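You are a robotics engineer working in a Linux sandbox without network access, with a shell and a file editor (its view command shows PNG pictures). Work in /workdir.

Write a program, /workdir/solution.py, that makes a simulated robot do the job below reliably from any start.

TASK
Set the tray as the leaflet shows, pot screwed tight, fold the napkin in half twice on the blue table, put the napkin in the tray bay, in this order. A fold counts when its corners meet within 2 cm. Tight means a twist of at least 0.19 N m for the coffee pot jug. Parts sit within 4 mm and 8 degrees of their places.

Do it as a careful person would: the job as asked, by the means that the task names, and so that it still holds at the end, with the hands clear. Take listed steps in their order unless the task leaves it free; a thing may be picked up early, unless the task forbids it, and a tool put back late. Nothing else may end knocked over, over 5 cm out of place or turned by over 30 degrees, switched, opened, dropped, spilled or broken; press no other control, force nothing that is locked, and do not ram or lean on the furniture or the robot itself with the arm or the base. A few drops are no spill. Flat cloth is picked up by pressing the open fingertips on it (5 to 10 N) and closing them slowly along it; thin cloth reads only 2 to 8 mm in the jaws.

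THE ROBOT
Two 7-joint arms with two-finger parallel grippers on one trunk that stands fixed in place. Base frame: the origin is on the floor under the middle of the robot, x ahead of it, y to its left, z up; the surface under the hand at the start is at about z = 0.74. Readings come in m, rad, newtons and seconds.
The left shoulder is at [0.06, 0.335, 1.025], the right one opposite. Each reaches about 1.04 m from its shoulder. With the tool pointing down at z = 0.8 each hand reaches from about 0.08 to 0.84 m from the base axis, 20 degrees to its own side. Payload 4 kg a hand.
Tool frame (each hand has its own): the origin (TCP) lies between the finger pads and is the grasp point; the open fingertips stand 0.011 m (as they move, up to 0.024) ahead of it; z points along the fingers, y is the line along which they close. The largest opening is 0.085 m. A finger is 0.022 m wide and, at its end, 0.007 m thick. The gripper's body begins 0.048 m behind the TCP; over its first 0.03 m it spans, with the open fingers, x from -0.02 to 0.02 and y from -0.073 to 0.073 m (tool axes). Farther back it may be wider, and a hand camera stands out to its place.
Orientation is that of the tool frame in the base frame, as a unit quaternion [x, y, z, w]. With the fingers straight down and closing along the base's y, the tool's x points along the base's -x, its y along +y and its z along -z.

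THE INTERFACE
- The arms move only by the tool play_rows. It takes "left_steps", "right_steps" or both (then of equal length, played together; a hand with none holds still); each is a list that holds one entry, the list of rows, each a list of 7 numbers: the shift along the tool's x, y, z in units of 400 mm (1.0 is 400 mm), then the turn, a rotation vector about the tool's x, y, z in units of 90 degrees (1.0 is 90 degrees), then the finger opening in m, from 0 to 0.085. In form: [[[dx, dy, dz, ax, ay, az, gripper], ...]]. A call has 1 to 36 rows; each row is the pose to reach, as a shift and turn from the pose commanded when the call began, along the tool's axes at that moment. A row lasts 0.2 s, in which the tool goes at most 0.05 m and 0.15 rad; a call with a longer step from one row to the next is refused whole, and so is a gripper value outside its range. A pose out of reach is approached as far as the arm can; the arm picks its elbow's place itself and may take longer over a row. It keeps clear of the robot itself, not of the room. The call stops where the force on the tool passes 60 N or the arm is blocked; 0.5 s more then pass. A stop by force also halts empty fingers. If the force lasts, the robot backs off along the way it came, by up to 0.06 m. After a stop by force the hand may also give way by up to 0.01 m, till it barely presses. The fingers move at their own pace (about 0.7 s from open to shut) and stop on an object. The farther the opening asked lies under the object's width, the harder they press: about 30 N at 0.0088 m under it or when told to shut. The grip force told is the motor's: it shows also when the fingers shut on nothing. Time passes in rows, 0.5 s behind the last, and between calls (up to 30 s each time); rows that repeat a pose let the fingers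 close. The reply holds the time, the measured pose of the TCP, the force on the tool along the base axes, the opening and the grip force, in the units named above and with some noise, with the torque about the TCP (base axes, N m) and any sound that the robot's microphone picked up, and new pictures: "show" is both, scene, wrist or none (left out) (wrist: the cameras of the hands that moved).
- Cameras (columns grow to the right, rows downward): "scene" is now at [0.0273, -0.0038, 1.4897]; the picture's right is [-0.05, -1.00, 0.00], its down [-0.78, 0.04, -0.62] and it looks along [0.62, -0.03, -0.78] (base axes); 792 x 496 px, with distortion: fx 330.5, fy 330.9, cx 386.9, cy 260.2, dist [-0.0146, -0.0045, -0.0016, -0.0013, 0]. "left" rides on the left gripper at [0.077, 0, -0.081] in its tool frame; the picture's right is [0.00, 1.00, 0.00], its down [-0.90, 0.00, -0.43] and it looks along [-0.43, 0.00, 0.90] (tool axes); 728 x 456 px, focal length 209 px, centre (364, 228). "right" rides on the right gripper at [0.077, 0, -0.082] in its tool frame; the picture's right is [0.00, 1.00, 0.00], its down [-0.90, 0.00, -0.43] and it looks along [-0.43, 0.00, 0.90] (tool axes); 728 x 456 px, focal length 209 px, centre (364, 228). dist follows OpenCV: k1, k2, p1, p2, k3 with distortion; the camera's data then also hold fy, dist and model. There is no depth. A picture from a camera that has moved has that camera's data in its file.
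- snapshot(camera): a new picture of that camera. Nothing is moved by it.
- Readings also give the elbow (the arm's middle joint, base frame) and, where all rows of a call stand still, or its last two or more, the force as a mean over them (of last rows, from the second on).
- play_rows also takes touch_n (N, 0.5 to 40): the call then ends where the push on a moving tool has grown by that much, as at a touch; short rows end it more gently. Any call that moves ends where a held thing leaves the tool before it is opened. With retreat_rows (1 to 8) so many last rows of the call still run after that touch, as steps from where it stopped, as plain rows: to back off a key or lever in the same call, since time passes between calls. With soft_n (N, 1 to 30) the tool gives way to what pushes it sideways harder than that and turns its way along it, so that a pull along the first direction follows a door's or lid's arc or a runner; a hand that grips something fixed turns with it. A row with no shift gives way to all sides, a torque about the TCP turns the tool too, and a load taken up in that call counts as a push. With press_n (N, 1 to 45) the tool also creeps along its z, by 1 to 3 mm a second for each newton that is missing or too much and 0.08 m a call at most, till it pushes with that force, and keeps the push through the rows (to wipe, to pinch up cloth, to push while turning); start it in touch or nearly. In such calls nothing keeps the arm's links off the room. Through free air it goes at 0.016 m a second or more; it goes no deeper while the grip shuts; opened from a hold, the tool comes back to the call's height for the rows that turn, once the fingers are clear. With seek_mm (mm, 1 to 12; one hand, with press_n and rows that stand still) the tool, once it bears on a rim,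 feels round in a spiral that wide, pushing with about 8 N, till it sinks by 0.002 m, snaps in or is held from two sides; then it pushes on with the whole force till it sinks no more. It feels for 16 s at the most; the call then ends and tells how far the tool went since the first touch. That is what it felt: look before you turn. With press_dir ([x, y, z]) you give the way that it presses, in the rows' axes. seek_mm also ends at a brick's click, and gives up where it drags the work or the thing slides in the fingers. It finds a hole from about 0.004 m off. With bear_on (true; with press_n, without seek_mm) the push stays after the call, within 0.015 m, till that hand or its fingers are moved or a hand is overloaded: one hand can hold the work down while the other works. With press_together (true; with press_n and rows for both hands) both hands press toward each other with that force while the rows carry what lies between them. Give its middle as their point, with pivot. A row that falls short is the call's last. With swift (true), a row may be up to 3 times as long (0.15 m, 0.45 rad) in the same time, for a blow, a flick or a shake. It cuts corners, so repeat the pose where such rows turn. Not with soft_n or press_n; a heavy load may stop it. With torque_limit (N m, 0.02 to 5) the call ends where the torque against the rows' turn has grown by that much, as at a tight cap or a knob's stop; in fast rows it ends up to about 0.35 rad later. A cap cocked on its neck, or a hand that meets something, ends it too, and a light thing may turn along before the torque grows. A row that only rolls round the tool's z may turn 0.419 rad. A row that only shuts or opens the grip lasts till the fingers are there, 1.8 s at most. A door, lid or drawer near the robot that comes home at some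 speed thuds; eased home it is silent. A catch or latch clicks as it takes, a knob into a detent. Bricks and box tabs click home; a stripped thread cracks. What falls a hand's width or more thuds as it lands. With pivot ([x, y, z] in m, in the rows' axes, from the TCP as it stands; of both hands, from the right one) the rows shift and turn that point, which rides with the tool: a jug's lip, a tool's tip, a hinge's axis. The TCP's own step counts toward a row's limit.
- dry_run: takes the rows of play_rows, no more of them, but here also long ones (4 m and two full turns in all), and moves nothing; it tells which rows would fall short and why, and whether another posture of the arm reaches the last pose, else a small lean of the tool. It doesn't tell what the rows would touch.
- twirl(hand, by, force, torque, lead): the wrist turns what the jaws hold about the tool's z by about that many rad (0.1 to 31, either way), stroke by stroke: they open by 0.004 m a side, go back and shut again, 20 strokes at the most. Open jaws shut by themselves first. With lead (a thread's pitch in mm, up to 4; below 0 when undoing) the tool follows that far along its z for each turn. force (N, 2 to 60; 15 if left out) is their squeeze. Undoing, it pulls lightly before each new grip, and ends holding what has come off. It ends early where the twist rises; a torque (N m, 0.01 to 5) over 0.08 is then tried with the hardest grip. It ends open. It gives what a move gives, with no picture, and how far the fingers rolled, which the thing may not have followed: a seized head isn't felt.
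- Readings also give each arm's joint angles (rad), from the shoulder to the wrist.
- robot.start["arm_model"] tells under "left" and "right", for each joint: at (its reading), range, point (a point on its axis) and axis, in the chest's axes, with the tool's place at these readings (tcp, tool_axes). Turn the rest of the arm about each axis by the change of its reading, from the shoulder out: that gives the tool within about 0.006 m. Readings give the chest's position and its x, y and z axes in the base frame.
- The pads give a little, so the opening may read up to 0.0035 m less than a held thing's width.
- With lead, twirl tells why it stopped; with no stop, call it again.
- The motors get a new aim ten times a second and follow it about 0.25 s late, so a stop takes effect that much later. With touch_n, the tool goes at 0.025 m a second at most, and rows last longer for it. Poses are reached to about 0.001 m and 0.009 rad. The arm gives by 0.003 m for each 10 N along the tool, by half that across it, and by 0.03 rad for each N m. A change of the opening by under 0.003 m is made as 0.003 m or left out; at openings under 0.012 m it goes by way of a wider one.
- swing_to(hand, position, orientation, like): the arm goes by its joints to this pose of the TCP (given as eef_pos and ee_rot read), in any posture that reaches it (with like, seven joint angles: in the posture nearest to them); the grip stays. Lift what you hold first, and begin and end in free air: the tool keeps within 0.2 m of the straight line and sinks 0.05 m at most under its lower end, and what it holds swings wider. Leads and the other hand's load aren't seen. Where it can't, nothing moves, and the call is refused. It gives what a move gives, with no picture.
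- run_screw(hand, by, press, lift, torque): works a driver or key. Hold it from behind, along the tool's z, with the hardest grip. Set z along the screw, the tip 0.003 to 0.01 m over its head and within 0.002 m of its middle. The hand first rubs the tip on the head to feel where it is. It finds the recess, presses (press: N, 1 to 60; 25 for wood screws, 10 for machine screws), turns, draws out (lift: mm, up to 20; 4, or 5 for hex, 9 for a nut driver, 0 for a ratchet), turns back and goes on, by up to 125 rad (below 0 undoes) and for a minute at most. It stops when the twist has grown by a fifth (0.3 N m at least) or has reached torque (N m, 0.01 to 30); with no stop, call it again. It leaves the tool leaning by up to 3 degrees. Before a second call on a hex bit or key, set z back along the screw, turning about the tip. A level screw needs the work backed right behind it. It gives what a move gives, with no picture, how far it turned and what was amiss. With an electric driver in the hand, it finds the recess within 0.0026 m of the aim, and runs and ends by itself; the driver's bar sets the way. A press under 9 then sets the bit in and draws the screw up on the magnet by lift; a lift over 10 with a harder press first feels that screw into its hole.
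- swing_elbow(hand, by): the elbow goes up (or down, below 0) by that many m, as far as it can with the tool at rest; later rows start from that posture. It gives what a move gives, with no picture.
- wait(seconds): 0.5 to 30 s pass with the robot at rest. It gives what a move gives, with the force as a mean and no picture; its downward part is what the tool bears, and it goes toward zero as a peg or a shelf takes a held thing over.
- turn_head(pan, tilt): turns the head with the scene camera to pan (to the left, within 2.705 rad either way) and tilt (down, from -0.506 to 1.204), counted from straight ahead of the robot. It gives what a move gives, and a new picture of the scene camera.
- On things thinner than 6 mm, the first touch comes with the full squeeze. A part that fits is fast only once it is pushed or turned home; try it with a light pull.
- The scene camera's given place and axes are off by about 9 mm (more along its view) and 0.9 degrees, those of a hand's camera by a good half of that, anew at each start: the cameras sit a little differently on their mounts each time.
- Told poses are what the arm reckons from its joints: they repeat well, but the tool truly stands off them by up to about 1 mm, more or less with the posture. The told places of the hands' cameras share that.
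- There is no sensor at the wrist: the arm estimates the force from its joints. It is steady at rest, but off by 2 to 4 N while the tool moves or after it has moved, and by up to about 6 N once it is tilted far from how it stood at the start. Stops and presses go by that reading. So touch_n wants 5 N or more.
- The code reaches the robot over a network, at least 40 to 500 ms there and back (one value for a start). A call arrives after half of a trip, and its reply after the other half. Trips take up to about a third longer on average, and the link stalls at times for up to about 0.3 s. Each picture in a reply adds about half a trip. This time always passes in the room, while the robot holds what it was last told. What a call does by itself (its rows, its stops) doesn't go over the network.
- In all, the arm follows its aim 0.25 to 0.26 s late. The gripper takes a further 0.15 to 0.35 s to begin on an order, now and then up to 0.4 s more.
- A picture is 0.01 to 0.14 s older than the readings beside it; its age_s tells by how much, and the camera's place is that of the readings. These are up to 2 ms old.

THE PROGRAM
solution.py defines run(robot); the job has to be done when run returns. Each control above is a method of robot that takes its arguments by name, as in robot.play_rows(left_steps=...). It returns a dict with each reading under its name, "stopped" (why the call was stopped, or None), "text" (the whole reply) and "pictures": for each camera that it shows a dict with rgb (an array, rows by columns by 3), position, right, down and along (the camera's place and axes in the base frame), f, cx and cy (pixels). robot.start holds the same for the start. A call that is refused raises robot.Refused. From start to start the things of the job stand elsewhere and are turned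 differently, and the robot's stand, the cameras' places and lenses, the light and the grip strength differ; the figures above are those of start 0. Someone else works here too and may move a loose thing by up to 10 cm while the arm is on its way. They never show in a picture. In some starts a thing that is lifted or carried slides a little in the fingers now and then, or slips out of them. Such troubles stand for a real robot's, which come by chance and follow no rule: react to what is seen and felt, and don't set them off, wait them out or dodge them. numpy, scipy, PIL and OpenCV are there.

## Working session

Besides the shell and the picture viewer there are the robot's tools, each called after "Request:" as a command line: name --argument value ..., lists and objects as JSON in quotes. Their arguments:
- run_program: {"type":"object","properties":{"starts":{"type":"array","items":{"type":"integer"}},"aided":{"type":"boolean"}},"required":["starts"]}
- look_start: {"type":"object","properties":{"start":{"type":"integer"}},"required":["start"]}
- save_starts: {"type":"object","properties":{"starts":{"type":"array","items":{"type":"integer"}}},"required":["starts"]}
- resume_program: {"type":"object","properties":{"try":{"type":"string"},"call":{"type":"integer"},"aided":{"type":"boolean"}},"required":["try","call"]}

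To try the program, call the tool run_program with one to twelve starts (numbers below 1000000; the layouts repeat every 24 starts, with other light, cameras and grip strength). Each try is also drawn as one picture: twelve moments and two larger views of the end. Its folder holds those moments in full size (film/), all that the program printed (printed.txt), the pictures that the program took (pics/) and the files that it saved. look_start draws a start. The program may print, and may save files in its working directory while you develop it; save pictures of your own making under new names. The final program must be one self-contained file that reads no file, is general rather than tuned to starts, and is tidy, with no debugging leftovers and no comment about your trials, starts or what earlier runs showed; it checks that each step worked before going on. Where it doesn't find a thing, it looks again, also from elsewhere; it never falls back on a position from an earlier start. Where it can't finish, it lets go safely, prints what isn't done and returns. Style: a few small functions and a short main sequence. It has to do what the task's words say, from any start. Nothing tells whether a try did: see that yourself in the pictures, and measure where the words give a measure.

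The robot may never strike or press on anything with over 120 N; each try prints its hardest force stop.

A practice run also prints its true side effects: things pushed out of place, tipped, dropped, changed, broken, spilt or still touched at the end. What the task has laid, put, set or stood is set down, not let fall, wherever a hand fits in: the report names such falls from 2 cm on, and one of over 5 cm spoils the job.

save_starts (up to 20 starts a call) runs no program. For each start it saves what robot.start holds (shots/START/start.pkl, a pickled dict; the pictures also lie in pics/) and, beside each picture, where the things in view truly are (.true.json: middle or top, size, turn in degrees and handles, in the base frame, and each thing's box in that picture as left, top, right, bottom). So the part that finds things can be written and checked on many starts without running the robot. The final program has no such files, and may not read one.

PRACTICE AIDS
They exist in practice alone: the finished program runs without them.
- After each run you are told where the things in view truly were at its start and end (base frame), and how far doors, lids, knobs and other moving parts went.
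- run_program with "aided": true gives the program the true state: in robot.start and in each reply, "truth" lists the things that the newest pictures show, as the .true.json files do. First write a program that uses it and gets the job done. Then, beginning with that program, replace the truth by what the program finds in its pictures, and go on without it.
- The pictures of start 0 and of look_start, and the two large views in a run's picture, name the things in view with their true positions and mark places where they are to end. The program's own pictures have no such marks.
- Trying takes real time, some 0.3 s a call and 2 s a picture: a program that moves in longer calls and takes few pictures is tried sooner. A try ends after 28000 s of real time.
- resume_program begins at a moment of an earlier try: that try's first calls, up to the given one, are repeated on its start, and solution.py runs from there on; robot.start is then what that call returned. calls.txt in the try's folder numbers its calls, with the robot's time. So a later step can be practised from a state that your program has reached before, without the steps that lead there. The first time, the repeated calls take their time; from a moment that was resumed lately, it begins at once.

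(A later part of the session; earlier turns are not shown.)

View /workdir/v/a.png

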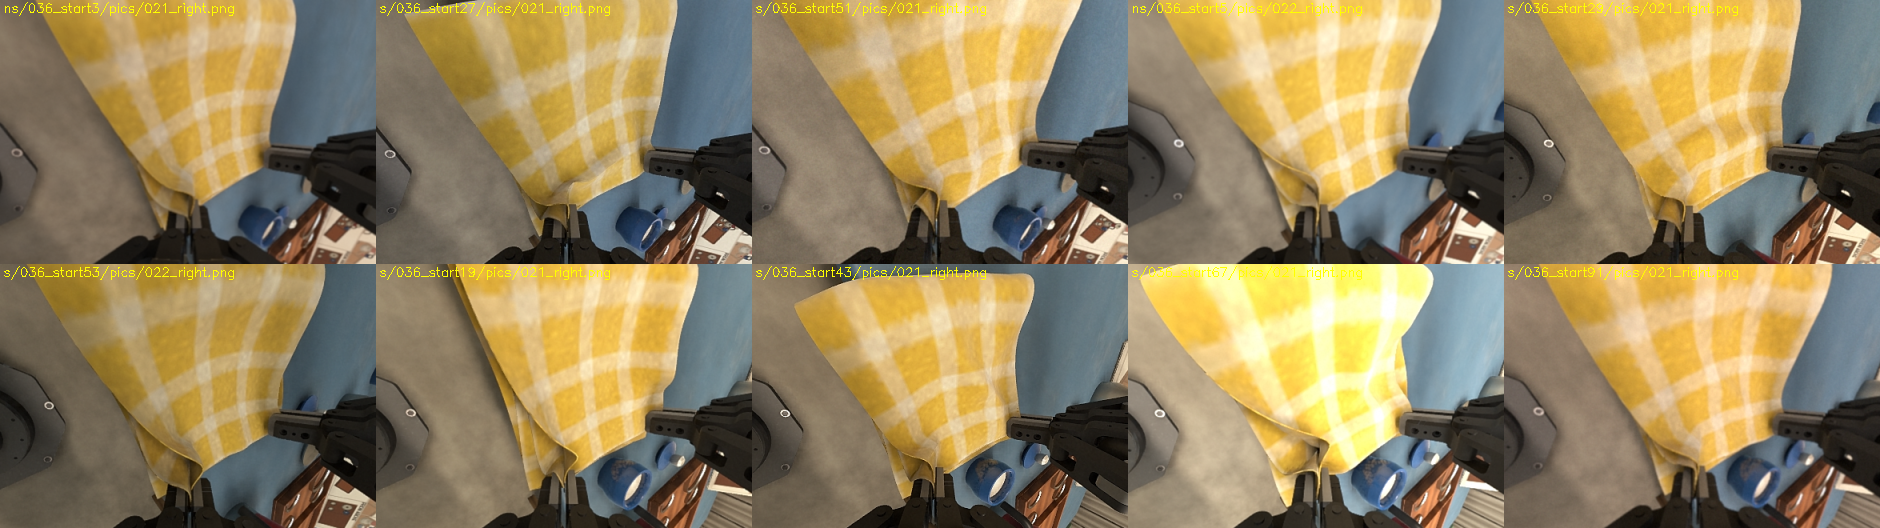

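View /workdir/v/b.png

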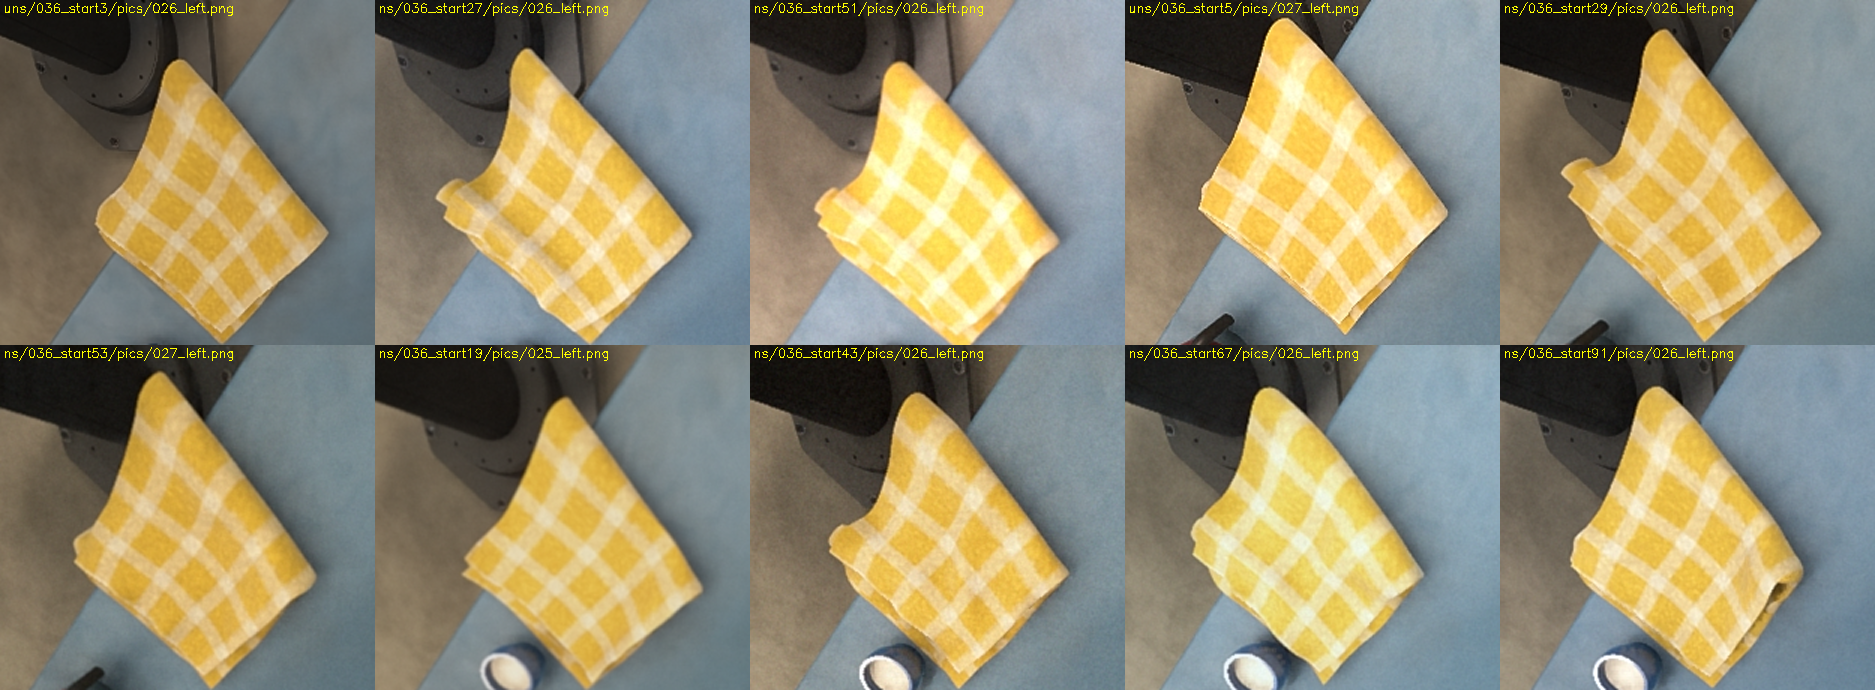

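```bash
cd /workdir; ls; ls dev; cat dev/k0.py
```

```text
dev
pics
runs
shots
solution.py
start0
v
base.py
c0.py
c1.py
c2.py
c3.py
c4.py
c5.py
c6.py
c7.py
c7lib.py
c8.py
e1.py
e2.py
e3.py
e4.py
e5.py
geo.py
k0.py
k1.py
k2.py
k3.py
k4.py
k5.py
k6.py
k7.py
k8.py
kin.py
m2.py
m3.py
meas.py
mont.py
tab.py
tab2.py
tab3.py
import numpy as np, cv2
from scipy.spatial.transform import Rotation as Rot
UP = np.array([0, 0, 1.0]); X = np.array([1.0, 0, 0]); Y = np.array([0, 1.0, 0]); TZ = 0.74
def unit(v): return np.array(v, float) / np.linalg.norm(v)
def flat(v): return np.array([v[0], v[1], 0.0])
def rot(v): return Rot.from_rotvec(v).as_matrix()
def hd(a): return np.array([np.cos(a), np.sin(a), 0.0])
def frame(cam, lean=(0, 0, 0)):
    """fingers down, camera toward cam; then the fingers are tipped toward lean by its length"""
    x = unit(flat(cam)); return rot(np.cross(lean, UP)) @ np.column_stack([x, np.cross(-UP, x), -UP])
def tip(w): return 0.024 - (0.057 - np.sqrt(0.057**2 - max(w/2 - 0.0063, 0)**2))
def line(a, b, n): return [np.array(a, float) + (np.array(b, float) - a) * k / n for k in range(1, n + 1)]
def mm(x): return '[' + ' '.join(str(int(round(v * 1e3))) for v in np.ravel(x)) + ']'
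def TN(r):
    t = [t for t in r['truth'] if t['name'] == 'napkin'][0]; return np.array(t['own_corners']), t['top_z']
def spread(C): return int(round(1e3 * max(np.linalg.norm(a - b) for a in C for b in C)))
def rep(C, e): return f"S={spread(C)} a{mm((C - C.mean(0)) @ e)} b{mm((C - C.mean(0)) @ np.cross(UP, e))}"
class Arm:
    def __init__(s, robot, name):
        s.robot, s.name, s.grip = robot, name, 0.085; s.side = 1 if name == 'left' else -1
        s.shoulder = np.array([0.06, 0.335 * s.side, 1.025]); s.read(robot.start); s.grip = min(s.w, 0.085) if s.w > 0.012 else 0.0
    def read(s, r):
        s.r = r; s.p = np.array(r[s.name + '_eef_pos']); s.R = Rot.from_quat(r[s.name + '_ee_rot']).as_matrix()
        s.F = np.array(r[s.name + '_wrist_force']); s.T = np.array(r[s.name + '_torque']); s.w = r[s.name + '_gripper_width']; s.q = np.array(r[s.name + '_joint angles'])
        return r
    @property
    def t(s): return s.p + s.R[:, 2] * tip(s.w)
    def rows(s, tips, Rs=None, grips=None):
        Rs = [s.R] * len(tips) if Rs is None else [Rs] * len(tips) if np.ndim(Rs) == 2 else Rs
        grips = [s.grip] * len(tips) if grips is None else grips; out = []
        for t, R, g in zip(tips, Rs, grips):
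            p = t - R[:, 2] * tip(g); d = np.linalg.norm(p - 0.31 * R[:, 2] - s.shoulder)
            if d > 0.732: print('REACH', s.name, mm(p), mm(d))
            out.append([*map(float, s.R.T @ (p - s.p) / 0.4), *map(float, Rot.from_matrix(s.R.T @ R).as_rotvec() / (np.pi / 2)), float(g)])
        s.grip = grips[-1]; return out
    def snap(s): return s.robot.snapshot(camera=s.name)
def play(arms, rows, **kw):
    r = arms[0].robot.play_rows(**{A.name + '_steps': [x] for A, x in zip(arms, rows)}, **kw)
    aims = [(A.p + A.R @ np.array(x[-1][:3]) * 0.4) for A, x in zip(arms, rows)]
    for A in arms: A.read(r)
    if r['stopped'] and 'touch_n' not in kw: print('STOP', r['stopped'])
    elif 'touch_n' not in kw and 'press_n' not in kw:
        for A, p in zip(arms, aims):
            if np.linalg.norm(A.p - p) > 0.008: print('SHORT', A.name, mm(A.p - p), np.round(A.q, 2))
    return r
def move(arms, tips, Rs=None, grip=None, step=0.04, turn=0.12, **kw):
    Rs = Rs or [A.R for A in arms]; rv = [Rot.from_matrix(R @ A.R.T).as_rotvec() for A, R in zip(arms, Rs)]
    n = int(max(max(np.linalg.norm(t - A.t) / step, np.linalg.norm(v) / turn) for A, t, v in zip(arms, tips, rv))) + 1
    return play(arms, [A.rows(line(A.t, t, n), [rot(v * k / n) @ A.R for k in range(1, n + 1)], None if grip is None else [grip] * n) for A, t, v in zip(arms, tips, rv)], **kw)
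def go(A, t, R=None, **kw): return move([A], [np.array(t, float)], None if R is None else [R], **kw)
def swing(A, t, R, q7):
    for k in range(4):
        try: return A.read(A.robot.swing_to(hand=A.name, position=[float(x) for x in t - R[:, 2] * tip(A.w) + 0.02 * k * UP], orientation=Rot.from_matrix(R).as_quat().tolist(), like=[-0.3, 0.8, -1, 1.5, 0.8, 1, q7] if np.isscalar(q7) else q7))
        except A.robot.Refused: go(A, A.t + 0.02 * UP, rot(0.3 * A.side * UP) @ A.R)
def pinch(arms, pts, Rs, w0, f, z=0.742, shift=0.0, end=0.0, step=0.0032, **kw):
    ps = [flat(p) + (z + 0.011 * abs(R[2, 0])) * UP for p, R in zip(pts, Rs)]
    move(arms, [p + 0.035 * UP for p in ps], Rs, grip=w0)
    play(arms, [A.rows(line(A.t, p + 0.003 * UP, 3) + [p + 0.001 * UP, p], R) for A, p, R in zip(arms, ps, Rs)])
    n = int((w0 - 0.012) / step); ws = [w0] * 3 + [w0 - (w0 - 0.012) * k / n for k in range(1, n + 1)] + [end] * 2
    for A in arms: A.grip = end
    return play(arms, [[[0, shift * (w0 - w) / 2 / 0.4, 0, 0, 0, 0, w] for w in ws]] * len(arms), press_n=f, **kw)
def hoist(arms, off, rv=(0, 0, 0), n=10, **kw):
    return play(arms, [A.rows([A.t + off * np.array([(k / n) ** 2, (k / n) ** 2, k / n]) for k in range(1, n + 1)], [rot(np.array(rv) * k / n) @ A.R for k in range(1, n + 1)]) for A in arms], **kw)
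def lay(arms, m, hang, roll, z0=TZ, end=0.008, **kw):
    """from hanging: sweep along m while coming down"""
    h = arms[0].t[2] - z0; prof = line([0, h], [0.01, min(h, hang + 0.008)], 2); prof += line(prof[-1], [0.055, hang - 0.016], 5); prof += line(prof[-1], [0.055 + (hang - 0.016 - end) * 1.12, end], 12)
    a = np.cross(UP, m); rolls = np.r_[np.zeros(7), np.linspace(0, roll, 12)]
    return play(arms, [A.rows([flat(A.t) + s * m + (z0 + h) * UP for s, h in prof], [rot(a * r) @ A.R for r in rolls]) for A in arms], **kw)
def letgo(arms, w=0.024, up=0.06, **kw):
    return play(arms, [A.rows([A.t] * 4 + line(A.t, A.t - 0.035 * A.R[:, 2], 3) + line(A.t - 0.035 * A.R[:, 2], A.t - 0.035 * A.R[:, 2] + up * UP - 0.03 * X, 2), None, [0.012, 0.018] + [w] * 7) for A in arms], **kw)
def fold1(robot, L, A, spine, C, w1=0.042, m=-1, keep=False):
    C = C[np.argsort(C[:, 1])]; a, b = C[2:].mean(0), C[:2].mean(0); e = unit(flat(a - b)); n = m * X
    Rs = [frame(-e), frame(e, 0.2 * e)]; arms = [L, A]
    swing(L, flat(a) + 0.88 * UP, Rs[0], 0.8); swing(A, flat(b) - 0.03 * Y - 0.02 * X + 0.88 * UP, Rs[1], 0.8)
    robot.turn_head(pan=0.3, tilt=0.95)
    o = 0.0025 * np.cross(UP, e); pinch(arms, [a - 0.016 * e + o, b + 0.016 * e + o], Rs, w1, 7); s = f"F1 w={mm([L.w*10, A.w*10])}"
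    d = np.linalg.norm(L.t - A.t) / 2; yaw = np.arctan2(e[0], e[1]); hoist(arms, 0.1 * UP - 0.03 * X, n=5)
    move(arms, [spine - 0.173 * n + X_.side * d * Y + 0.912 * UP for X_ in arms], [rot(0.15 * np.cross(UP, n)) @ rot(yaw * UP) @ X_.R for X_ in arms], step=0.025); e = Y
    lay(arms, n, 0.15 - w1 / 2, 0)
    C, z = TN(letgo([A] if keep else arms, show='scene')); C = C[np.argsort(C[:, 1])]; print(s, f"{mm(C[0] - C[1])}{mm(C[2] - C[3])} top={z}")
    return C, e, n
def yellow(pic, z):
    im = pic['rgb'].astype(float); m = ((im[..., 0] - im[..., 2] > 0.12 * im[..., 0]) & (im[..., 1] > 0.68 * im[..., 0]) & (im[..., 0] > 110)).astype(np.uint8)
    v, u = np.nonzero(cv2.morphologyEx(m, cv2.MORPH_OPEN, np.ones((3, 3))))
    d = np.array(pic['along']) + np.outer((u - pic['cx']) / pic['f'], pic['right']) + np.outer((v - pic['cy']) / pic['f'], pic['down'])
    o = np.array(pic['position']); return o + d * ((z - o[2]) / d[:, 2:])
def dice(robot): return np.random.default_rng(int(robot.start['pictures']['scene']['f'] * 1000))
def scoop(A, c, u, lean=0.8, depth=0.022, cam=1, **kw):
    """face grip on a corner c that overhangs the table's edge; u points into the cloth"""
    R = frame(cam * np.cross(UP, u), lean * u); y = R[:, 1] * np.sign(R[2, 1]); f = flat(c) + depth * u + TZ * UP
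    go(A, f - 0.05 * u + 0.0425 * y + 0.02 * UP, R, grip=0.085)
    P = line(A.t, f - 0.045 * u + 0.0425 * y - 0.035 * UP, 3) + line(f - 0.045 * u + 0.0425 * y - 0.035 * UP, f + 0.0425 * y - 0.035 * UP, 3) + line(f + 0.0425 * y - 0.035 * UP, f + 0.0425 * y + 0.005 * UP, 5)
    play([A], [A.rows(P)], **kw); ws = list(np.linspace(0.075, 0.012, 8)) + [0, 0]
    return play([A], [A.rows([f + 0.005 * UP + y * w / 2 for w in [0.085] + ws[:-1]], None, ws)], **kw)
def flip(arms, ends, Rend, var, n=36, **kw):
    k = np.arange(1, n + 1); rows = []; r = np.interp(k, [0, 25], [0, 1])
    g = np.interp(k, [0, 3, 12, 25, 28, 34, 36], [0, 0.07, 0.24, 0.45, 0.62, 0.96, 1])
    f = np.interp(k, [0, 3, 12, 25, 28, 34, 36], [[0, 0.04, 0.075, 0.095, 0.095, 0.02, 0], [0, 0.035, 0.06, 0.075, 0.08, 0.02, 0]][var])
    for A, b, Re in zip(arms, ends, Rend):
        P = [A.t + (b - A.t) * g[k] + f[k] * UP - A.side * 0.008 * np.sin(np.pi * r[k]) * X for k in range(n)]
        axis = A.R[:, 2] * np.sign(A.R[0, 2]); v = Rot.from_matrix(Re @ (rot(np.pi * axis) @ A.R).T).as_rotvec()
        rows.append(A.rows(P, [rot(v * g[k]) @ rot(np.pi * r[k] * axis) @ A.R for k in range(n)]))
    return play(arms, rows, **kw)
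```

```bash
cd /workdir; cat dev/k7.py; cat dev/k8.py; cat dev/k6.py
```

```text
def run(robot):
    L, A = Arm(robot, 'left'), Arm(robot, 'right'); arms = [L, A]; var = int(dice(robot).integers(2))
    tray = flat([t for t in robot.start['truth'] if t['name'] == 'coffee tray'][0]['centre']); xe = tray[0] - 0.255
    C, _ = TN(robot.start)
    C, e, n = fold1(robot, L, A, np.array([xe - 0.031 + 0.135, 0.15, 0]), C, m=1, keep=True)
    a, b = flat(C[:2].mean(0)), flat(C[2:].mean(0)); print('VAR', var, 'overhang', mm(xe - C[:, 0]))
    go(L, L.t, frame(-Y, -0.5 * X), turn=0.08); u = hd(0.25)
    swing(A, np.array([xe - 0.04, 0.15, 0.85]), frame(-np.cross(UP, u), 0.6 * u), [0.7, 1.1, -0.9, 1.5, 1.7, 1.1, 2.7])
    scoop(A, b - 0.017 * Y, u, lean=0.6, depth=min(0.021, xe - b[0] - 0.008), cam=-1); print('scoop', mm(A.w * 10), )
    off = A.t - b; mid = (a + b)[1]
    ends = [np.array([L.t[0] - 0.004, mid - L.t[1], 0.756]), a + off[0] * X - (off[1] - 0.003) * Y + 0.753 * UP]
    D, z = TN(flip(arms, ends, [frame(Y, -0.25 * X), frame(np.cross(UP, hd(-0.25)), 0.6 * hd(-0.25))], var, show='wrist')); print('flipped', mm([L.w * 10, A.w * 10]), rep(D, X), 'lower moved', mm(D[1:3].mean(0)[:2] - a[:2]))
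    letgo(arms, w=0.024); go(L, [xe + 0.13, 0.1, 0.9], frame([-1, 1, 0], [0, -0.1, 0])); C, z = TN(L.snap()); print(rep(C, X), z, 'overhang', mm(xe - C[:, 0]), mm(C[:, 2]))
    if spread(C) > 40: return
    go(L, [0.55, 0.4, 0.92])
    u = hd(0.75); c = flat(C.mean(0)); p = c - 0.01 * u + 0.84 * UP; swing(A, p, frame(np.cross(UP, u), 0.6 * u), [0.1, 1.25, -1.2, 2.3, 2.2, 1.2, -0.3])
    scoop(A, c, u, lean=0.6, depth=min(0.027, (xe - c[0] - 0.005) / u[0] - 0.011), cam=1, show='wrist'); print('scoop', mm(A.w * 10), )
    D, z = TN(hoist([A], 0.27 * UP + 0.12 * u, 0.18 * np.cross(UP, u), n=14, show='scene')); print('hang', mm(A.w * 10), rep(D, u), mm(D[:, 2]))
    robot.turn_head(pan=-0.45, tilt=0.9); bay = tray - 0.082 * Y; end = bay - 0.08 * u; hang = 0.19; run_ = 0.055 + (hang - 0.03) * 1.12
    go(A, [xe + 0.03, bay[1], 1.0], step=0.03); go(A, end + run_ * u + 0.97 * UP, step=0.02)
    lay([A], -u, hang, 0.0, z0=0.746, end=0.014); letgo([A], w=0.03)
    C, z = TN(go(A, bay - 0.05 * X + 0.92 * UP, frame(X, 0.3 * X), grip=0.085, show='wrist')); print('bay', rep(C, u), z, mm(C.mean(0) - bay))
def run(robot):
    L, A = Arm(robot, 'left'), Arm(robot, 'right'); arms = [L, A]; n = 36
    ends = [np.array([L.t[0] - 0.004, 0.295 - L.t[1], 0.756]), np.array([A.t[0], 0.295 - A.t[1] + 0.005, 0.756])]; Rend = [frame(Y, -0.3 * X), frame(np.cross(UP, hd(-0.25)), 0.6 * hd(-0.25))]
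    k = np.arange(1, n + 1); s = np.interp(k, [0, 3, 25, 36], [0, 0.15, 0.45, 1]); r = np.interp(k, [0, 26], [0, 1])
    e = np.sin(np.pi * s).clip(0); g, f = (1 - np.cos(np.pi * s)) / 4 + s / 2, 0.12 * e ** 1.2; PP = []
    for H, b, Re in zip(arms, ends, Rend):
        P = [H.t + (b - H.t) * g[k] + f[k] * UP - H.side * 0.009 * np.sin(np.pi * r[k]) * X for k in range(n)]
        axis = H.R[:, 2] * np.sign(H.R[0, 2]); v = Rot.from_matrix(Re @ (rot(np.pi * axis) @ H.R).T).as_rotvec()
        PP.append((P, [rot(v * r[k]) @ rot(np.pi * r[k] * axis) @ H.R for k in range(n)]))
    for k in range(0, n, 12):
        D, z = TN(play(arms, [H.rows(P[k:k + 12], Rs[k:k + 12]) for H, (P, Rs) in zip(arms, PP)], show='wrist')); print(k, mm(D), np.round(L.F, 1), np.round(A.F, 1), mm([L.w * 10, A.w * 10]))
    letgo(arms, w=0.024); print(np.round(L.F, 1), np.round(A.F, 1)); go(L, [0.54, 0.1, 0.9], frame([-1, 1, 0], [0, -0.1, 0])); C, z = TN(L.snap()); print(rep(C, X), z, mm(C))
def shape(C):
    C = C[np.argsort(np.arctan2(*(C - C.mean(0))[:, 1::-1].T))]
    return f"sides{mm(np.linalg.norm(C - np.roll(C, 1, 0), axis=1))} diag{mm([np.linalg.norm(C[0] - C[2]), np.linalg.norm(C[1] - C[3])])} c{mm(C.mean(0))}"
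def drag(L, p, n, d, yaw):
    R = frame(n); swing(L, flat(p) + 0.82 * UP, R, 0.8); go(L, flat(p) + 0.745 * UP, R, step=0.02)
    k = 24; play([L], [[[0, 0, 0, 0, 0, 0, 0.085]] * 3], press_n=5)
    play([L], [L.rows(line(L.t, L.t + d, k), [rot(yaw * UP * j / k) @ L.R for j in range(1, k + 1)])], press_n=5)
    return TN(go(L, L.t + 0.1 * UP, show='scene'))
def run(robot):
    L, A = Arm(robot, 'left'), Arm(robot, 'right'); arms = [L, A]
    tray = flat([t for t in robot.start['truth'] if t['name'] == 'coffee tray'][0]['centre']); xe = tray[0] - 0.255
    C, _ = TN(robot.start); C = C[np.argsort(C[:, 1])]; a, b = C[2:].mean(0), C[:2].mean(0); e = unit(flat(a - b))
    if np.linalg.norm(flat(b - A.shoulder)) > 0.72:
        C, z = drag(L, a - 0.025 * e, e, np.array([-0.11, 0.12, 0]), 0.4); print('drag', shape(C), z)
        C = C[np.argsort(C[:, 1])]; a, b = C[2:].mean(0), C[:2].mean(0); e = unit(flat(a - b))
        C, z = drag(L, b + 0.025 * e, -e, np.array([-0.0, -0.1, 0]), -0.2); print('drag', shape(C), z)
    C, e, n = fold1(robot, L, A, np.array([xe - 0.034 + 0.135, 0.2, 0]), C, m=1, keep=True)
    a, b = flat(C[:2].mean(0)), flat(C[2:].mean(0)); print('overhang', mm(xe - C[:, 0]))
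    go(L, L.t, frame(-Y, -0.2 * X)); go(A, [xe - 0.07, 0.15, 0.84], frame(Y, 0.6 * X))
    u = hd(0.0); scoop(A, b - 0.014 * Y, u, lean=0.65, depth=min(0.022, xe - b[0] - 0.006), show='wrist'); print('scoop', mm(A.w * 10), mm(A.t), np.round(A.q, 2))
    off = A.t - b
    mid = (a + b)[1]; Re = rot(-0.55 * frame(-Y, 0.65 * X)[:, 2]) @ frame(-Y, 0.65 * X)
    ends = [np.array([L.t[0], mid - L.t[1], 0.754]), a + off[0] * X - off[1] * Y + 0.756 * UP]
    D, z = TN(flip(arms, ends, [frame(X, -0.1 * X), frame(X, 0.7 * X)], [frame([0.5, 1, 0], -0.2 * X), Re], n=26, show='both')); print('flipped', mm([L.w * 10, A.w * 10]), rep(D, X), np.round(A.q, 2))
    letgo(arms, w=0.03); go(L, [xe + 0.16, 0.2, 0.86], frame([-0.3, -1, 0], [-0.1, -0.2, 0])); C, z = TN(L.snap()); print(rep(C, X), z, 'overhang', mm(xe - C[:, 0]))
    if spread(C) > 40: return
    go(L, [0.55, 0.4, 0.92], frame([-0.3, -1, 0], [-0.1, -0.5, 0]))
    u = hd(0.75); c = flat(C.mean(0)); p = c - 0.03 * u + 0.84 * UP; go(A, p, frame(X, 0.6 * X)); go(A, p, frame(np.cross(UP, u), 0.65 * u))
    scoop(A, c, u, lean=0.7, depth=min(0.027, (xe - c[0] - 0.005) / u[0] - 0.011), cam=1, show='wrist'); print('scoop', mm(A.w * 10), mm(A.t), np.round(A.q, 2))
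    D, z = TN(hoist([A], 0.27 * UP + 0.12 * u, 0.28 * np.cross(UP, u), n=14, show='scene')); print('hang', mm(A.w * 10), rep(D, u), mm(D[:, 2]))
    robot.turn_head(pan=-0.45, tilt=0.9); bay = tray - 0.082 * Y; end = bay - 0.08 * u; hang = 0.19; run_ = 0.055 + (hang - 0.03) * 1.12
    go(A, [xe + 0.03, bay[1], 1.0], step=0.03); go(A, end + run_ * u + 0.97 * UP, step=0.02, show='scene')
    lay([A], -u, hang, 0.0, z0=0.746, end=0.014, show='both'); letgo([A], w=0.03)
    C, z = TN(go(A, bay - 0.05 * X + 0.92 * UP, frame(X, 0.3 * X), grip=0.085, show='both')); print('bay', rep(C, u), z, mm(C.mean(0) - bay))
```

```bash
cd /workdir; for d in runs/036*; do echo == $d; cat $d/printed.txt; done; ls v | tail -20; ls runs/036_start19/pics
```

```text
== runs/036_start19
F1 w=[29 29] [3 -4 -5][7 -5 -3] top=0.759
VAR 0 overhang [28 31 24 31]
scoop [24]
flipped [19 29] S=50 a[7 -7 -6 7] b[14 -7 -11 5] lower moved [-3 7]
S=17 a[4 -4 -2 1] b[-5 2 -2 6] 0.769 overhang [25 33 31 28] [750 739 734 745]
scoop [31]
hang [29] S=14 a[-1 0 0 2] b[-8 4 0 4] [1043 1039 1036 1037]
bay S=19 a[-5 -3 -1 9] b[-7 2 -1 6] 0.775 [-82 -78 748]
== runs/036_start27
F1 w=[21 21] [3 -5 -5][7 -6 -3] top=0.76
VAR 0 overhang [29 32 24 31]
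scoop [21]
flipped [21 21] S=48 a[1 -5 -2 6] b[10 -7 -10 7] lower moved [2 -4]
S=31 a[-11 4 6 0] b[9 -3 -7 0] 0.762 overhang [49 34 32 38] [748 730 728 748]
scoop [47]
hang [39] S=20 a[-1 1 2 -1] b[11 -3 -6 -2] [1046 1042 1037 1051]
bay S=19 a[-2 1 3 -3] b[11 -5 -7 0] 0.771 [-83 -80 748]
== runs/036_start29
F1 w=[25 25] [4 -4 -5][5 -8 -3] top=0.76
VAR 0 overhang [28 32 25 30]
scoop [21]
flipped [21 25] S=49 a[0 -4 -1 5] b[10 -8 -10 8] lower moved [2 -4]
S=32 a[-12 5 8 -1] b[13 -6 -8 1] 0.759 overhang [54 37 34 43] [742 730 728 742]
scoop [40]
hang [36] S=25 a[-2 1 2 -1] b[14 -5 -9 -1] [1044 1041 1036 1049]
bay S=26 a[-3 1 4 -2] b[14 -8 -10 4] 0.772 [-83 -83 748]
== runs/036_start3
F1 w=[24 17] [1 -3 -5][5 -5 -4] top=0.76
VAR 0 overhang [28 29 25 30]
scoop [19]
flipped [29 19] S=49 a[2 -4 -4 6] b[11 -9 -11 9] lower moved [-2 -4]
S=12 a[-6 4 3 -1] b[2 -2 -5 5] 0.763 overhang [37 28 29 32] [730 736 732 740]
scoop [31]
SHORT right [2 2 -8] [ 0.13  0.91 -1.43  1.27  1.15  1.3   0.93]
hang [29] S=15 a[-1 0 2 0] b[7 -5 -4 3] [1043 1038 1033 1040]
bay S=16 a[-6 -1 3 4] b[7 -7 -6 6] 0.777 [-85 -79 748]
== runs/036_start43
F1 w=[20 32] [4 -6 -4][5 -6 -3] top=0.76
VAR 1 overhang [29 33 24 29]
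scoop [20]
flipped [20 20] S=57 a[5 -9 -5 9] b[15 -10 -15 11] lower moved [-4 -5]
S=28 a[-6 2 6 -1] b[7 -4 -9 6] 0.765 overhang [45 37 33 40] [739 726 724 746]
scoop [36]
hang [32] S=19 a[0 -1 2 0] b[5 -3 -10 8] [1044 1044 1036 1044]
bay S=23 a[-1 -5 1 5] b[6 -4 -12 10] 0.778 [-86 -78 750]
== runs/036_start5
F1 w=[24 36] [3 -5 -5][4 -7 -1] top=0.76
VAR 0 overhang [28 31 24 28]
scoop [20]
flipped [28 28] S=47 a[-1 -3 0 5] b[10 -9 -9 8] lower moved [2 -6]
S=17 a[-5 1 4 -1] b[-2 -2 -2 6] 0.767 overhang [35 29 26 31] [736 737 733 747]
scoop [32]
hang [32] S=17 a[-3 0 2 1] b[-2 -2 -2 6] [1048 1038 1032 1041]
bay S=17 a[-10 0 5 4] b[-2 -3 -4 8] 0.768 [-85 -72 749]
== runs/036_start51
F1 w=[32 24] [3 -4 -5][7 -5 -3] top=0.76
VAR 1 overhang [27 30 24 31]
scoop [19]
flipped [19 32] S=49 a[-1 -3 0 3] b[12 -9 -12 9] lower moved [2 -6]
S=31 a[-9 4 6 -1] b[13 -7 -10 4] 0.771 overhang [40 28 26 32] [749 737 733 750]
scoop [40]
hang [32] S=26 a[1 -1 1 -1] b[15 -6 -11 2] [1040 1042 1036 1044]
bay S=25 a[1 -4 1 2] b[14 -7 -12 5] 0.774 [-84 -78 748]
== runs/036_start53
F1 w=[23 30] [5 -5 -5][5 -7 -2] top=0.76
VAR 0 overhang [27 32 26 31]
scoop [23]
flipped [23 19] S=52 a[1 -6 -2 6] b[12 -7 -11 6] lower moved [-1 0]
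S=16 a[-7 1 4 2] b[2 1 -3 1] 0.773 overhang [39 31 28 30] [729 734 734 742]
STOP stopped in row 11 (right hand): the force on the tool passed its limit at 67 N (the readings are from after the stop); the commanded pose is now the measured one
scoop [30]
hang [27] S=17 a[-3 1 1 0] b[6 -1 -6 2] [1047 1039 1036 1043]
bay S=16 a[-6 1 1 4] b[7 -4 -7 4] 0.788 [-88 -79 749]
== runs/036_start67
F1 w=[24 36] [5 -6 -3][5 -7 -3] top=0.76
VAR 0 overhang [26 31 25 30]
scoop [20]
flipped [27 24] S=48 a[2 -8 -2 8] b[10 -11 -12 12] lower moved [-4 -9]
S=27 a[-9 3 8 -2] b[11 -7 -7 3] 0.767 overhang [47 36 31 40] [735 723 723 740]
scoop [40]
hang [36] S=24 a[-2 3 2 -3] b[12 -6 -9 3] [1041 1028 1032 1046]
bay S=25 a[-3 4 3 -4] b[13 -6 -11 5] 0.776 [-85 -74 750]
== runs/036_start91
F1 w=[24 48] [2 -5 -5][6 -6 -3] top=0.759
VAR 1 overhang [29 31 26 32]
scoop [19]
flipped [24 24] S=48 a[2 -5 -3 7] b[8 -5 -10 8] lower moved [-1 -1]
S=12 a[-5 1 3 2] b[1 1 -4 2] 0.779 overhang [37 31 29 30] [733 735 732 742]
scoop [35]
hang [32] S=14 a[-2 0 2 0] b[0 1 -2 1] [1047 1040 1034 1043]
bay S=12 a[-6 1 3 2] b[3 -1 -5 3] 0.781 [-85 -78 748]
a.png
b.png
c.png
cal0r.npy
m.png
tab.txt
000_left.json
000_left.png
000_right.json
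000_right.png
000_scene.json
000_scene.png
004_scene.json
004_scene.png
013_scene.json
013_scene.png
021_left.json
021_left.png
021_right.json
021_right.png
025_left.json
025_left.png
030_right.json
030_right.png
032_right.json
032_right.png
033_scene.json
033_scene.png
034_scene.json
034_scene.png
041_right.json
041_right.png
```

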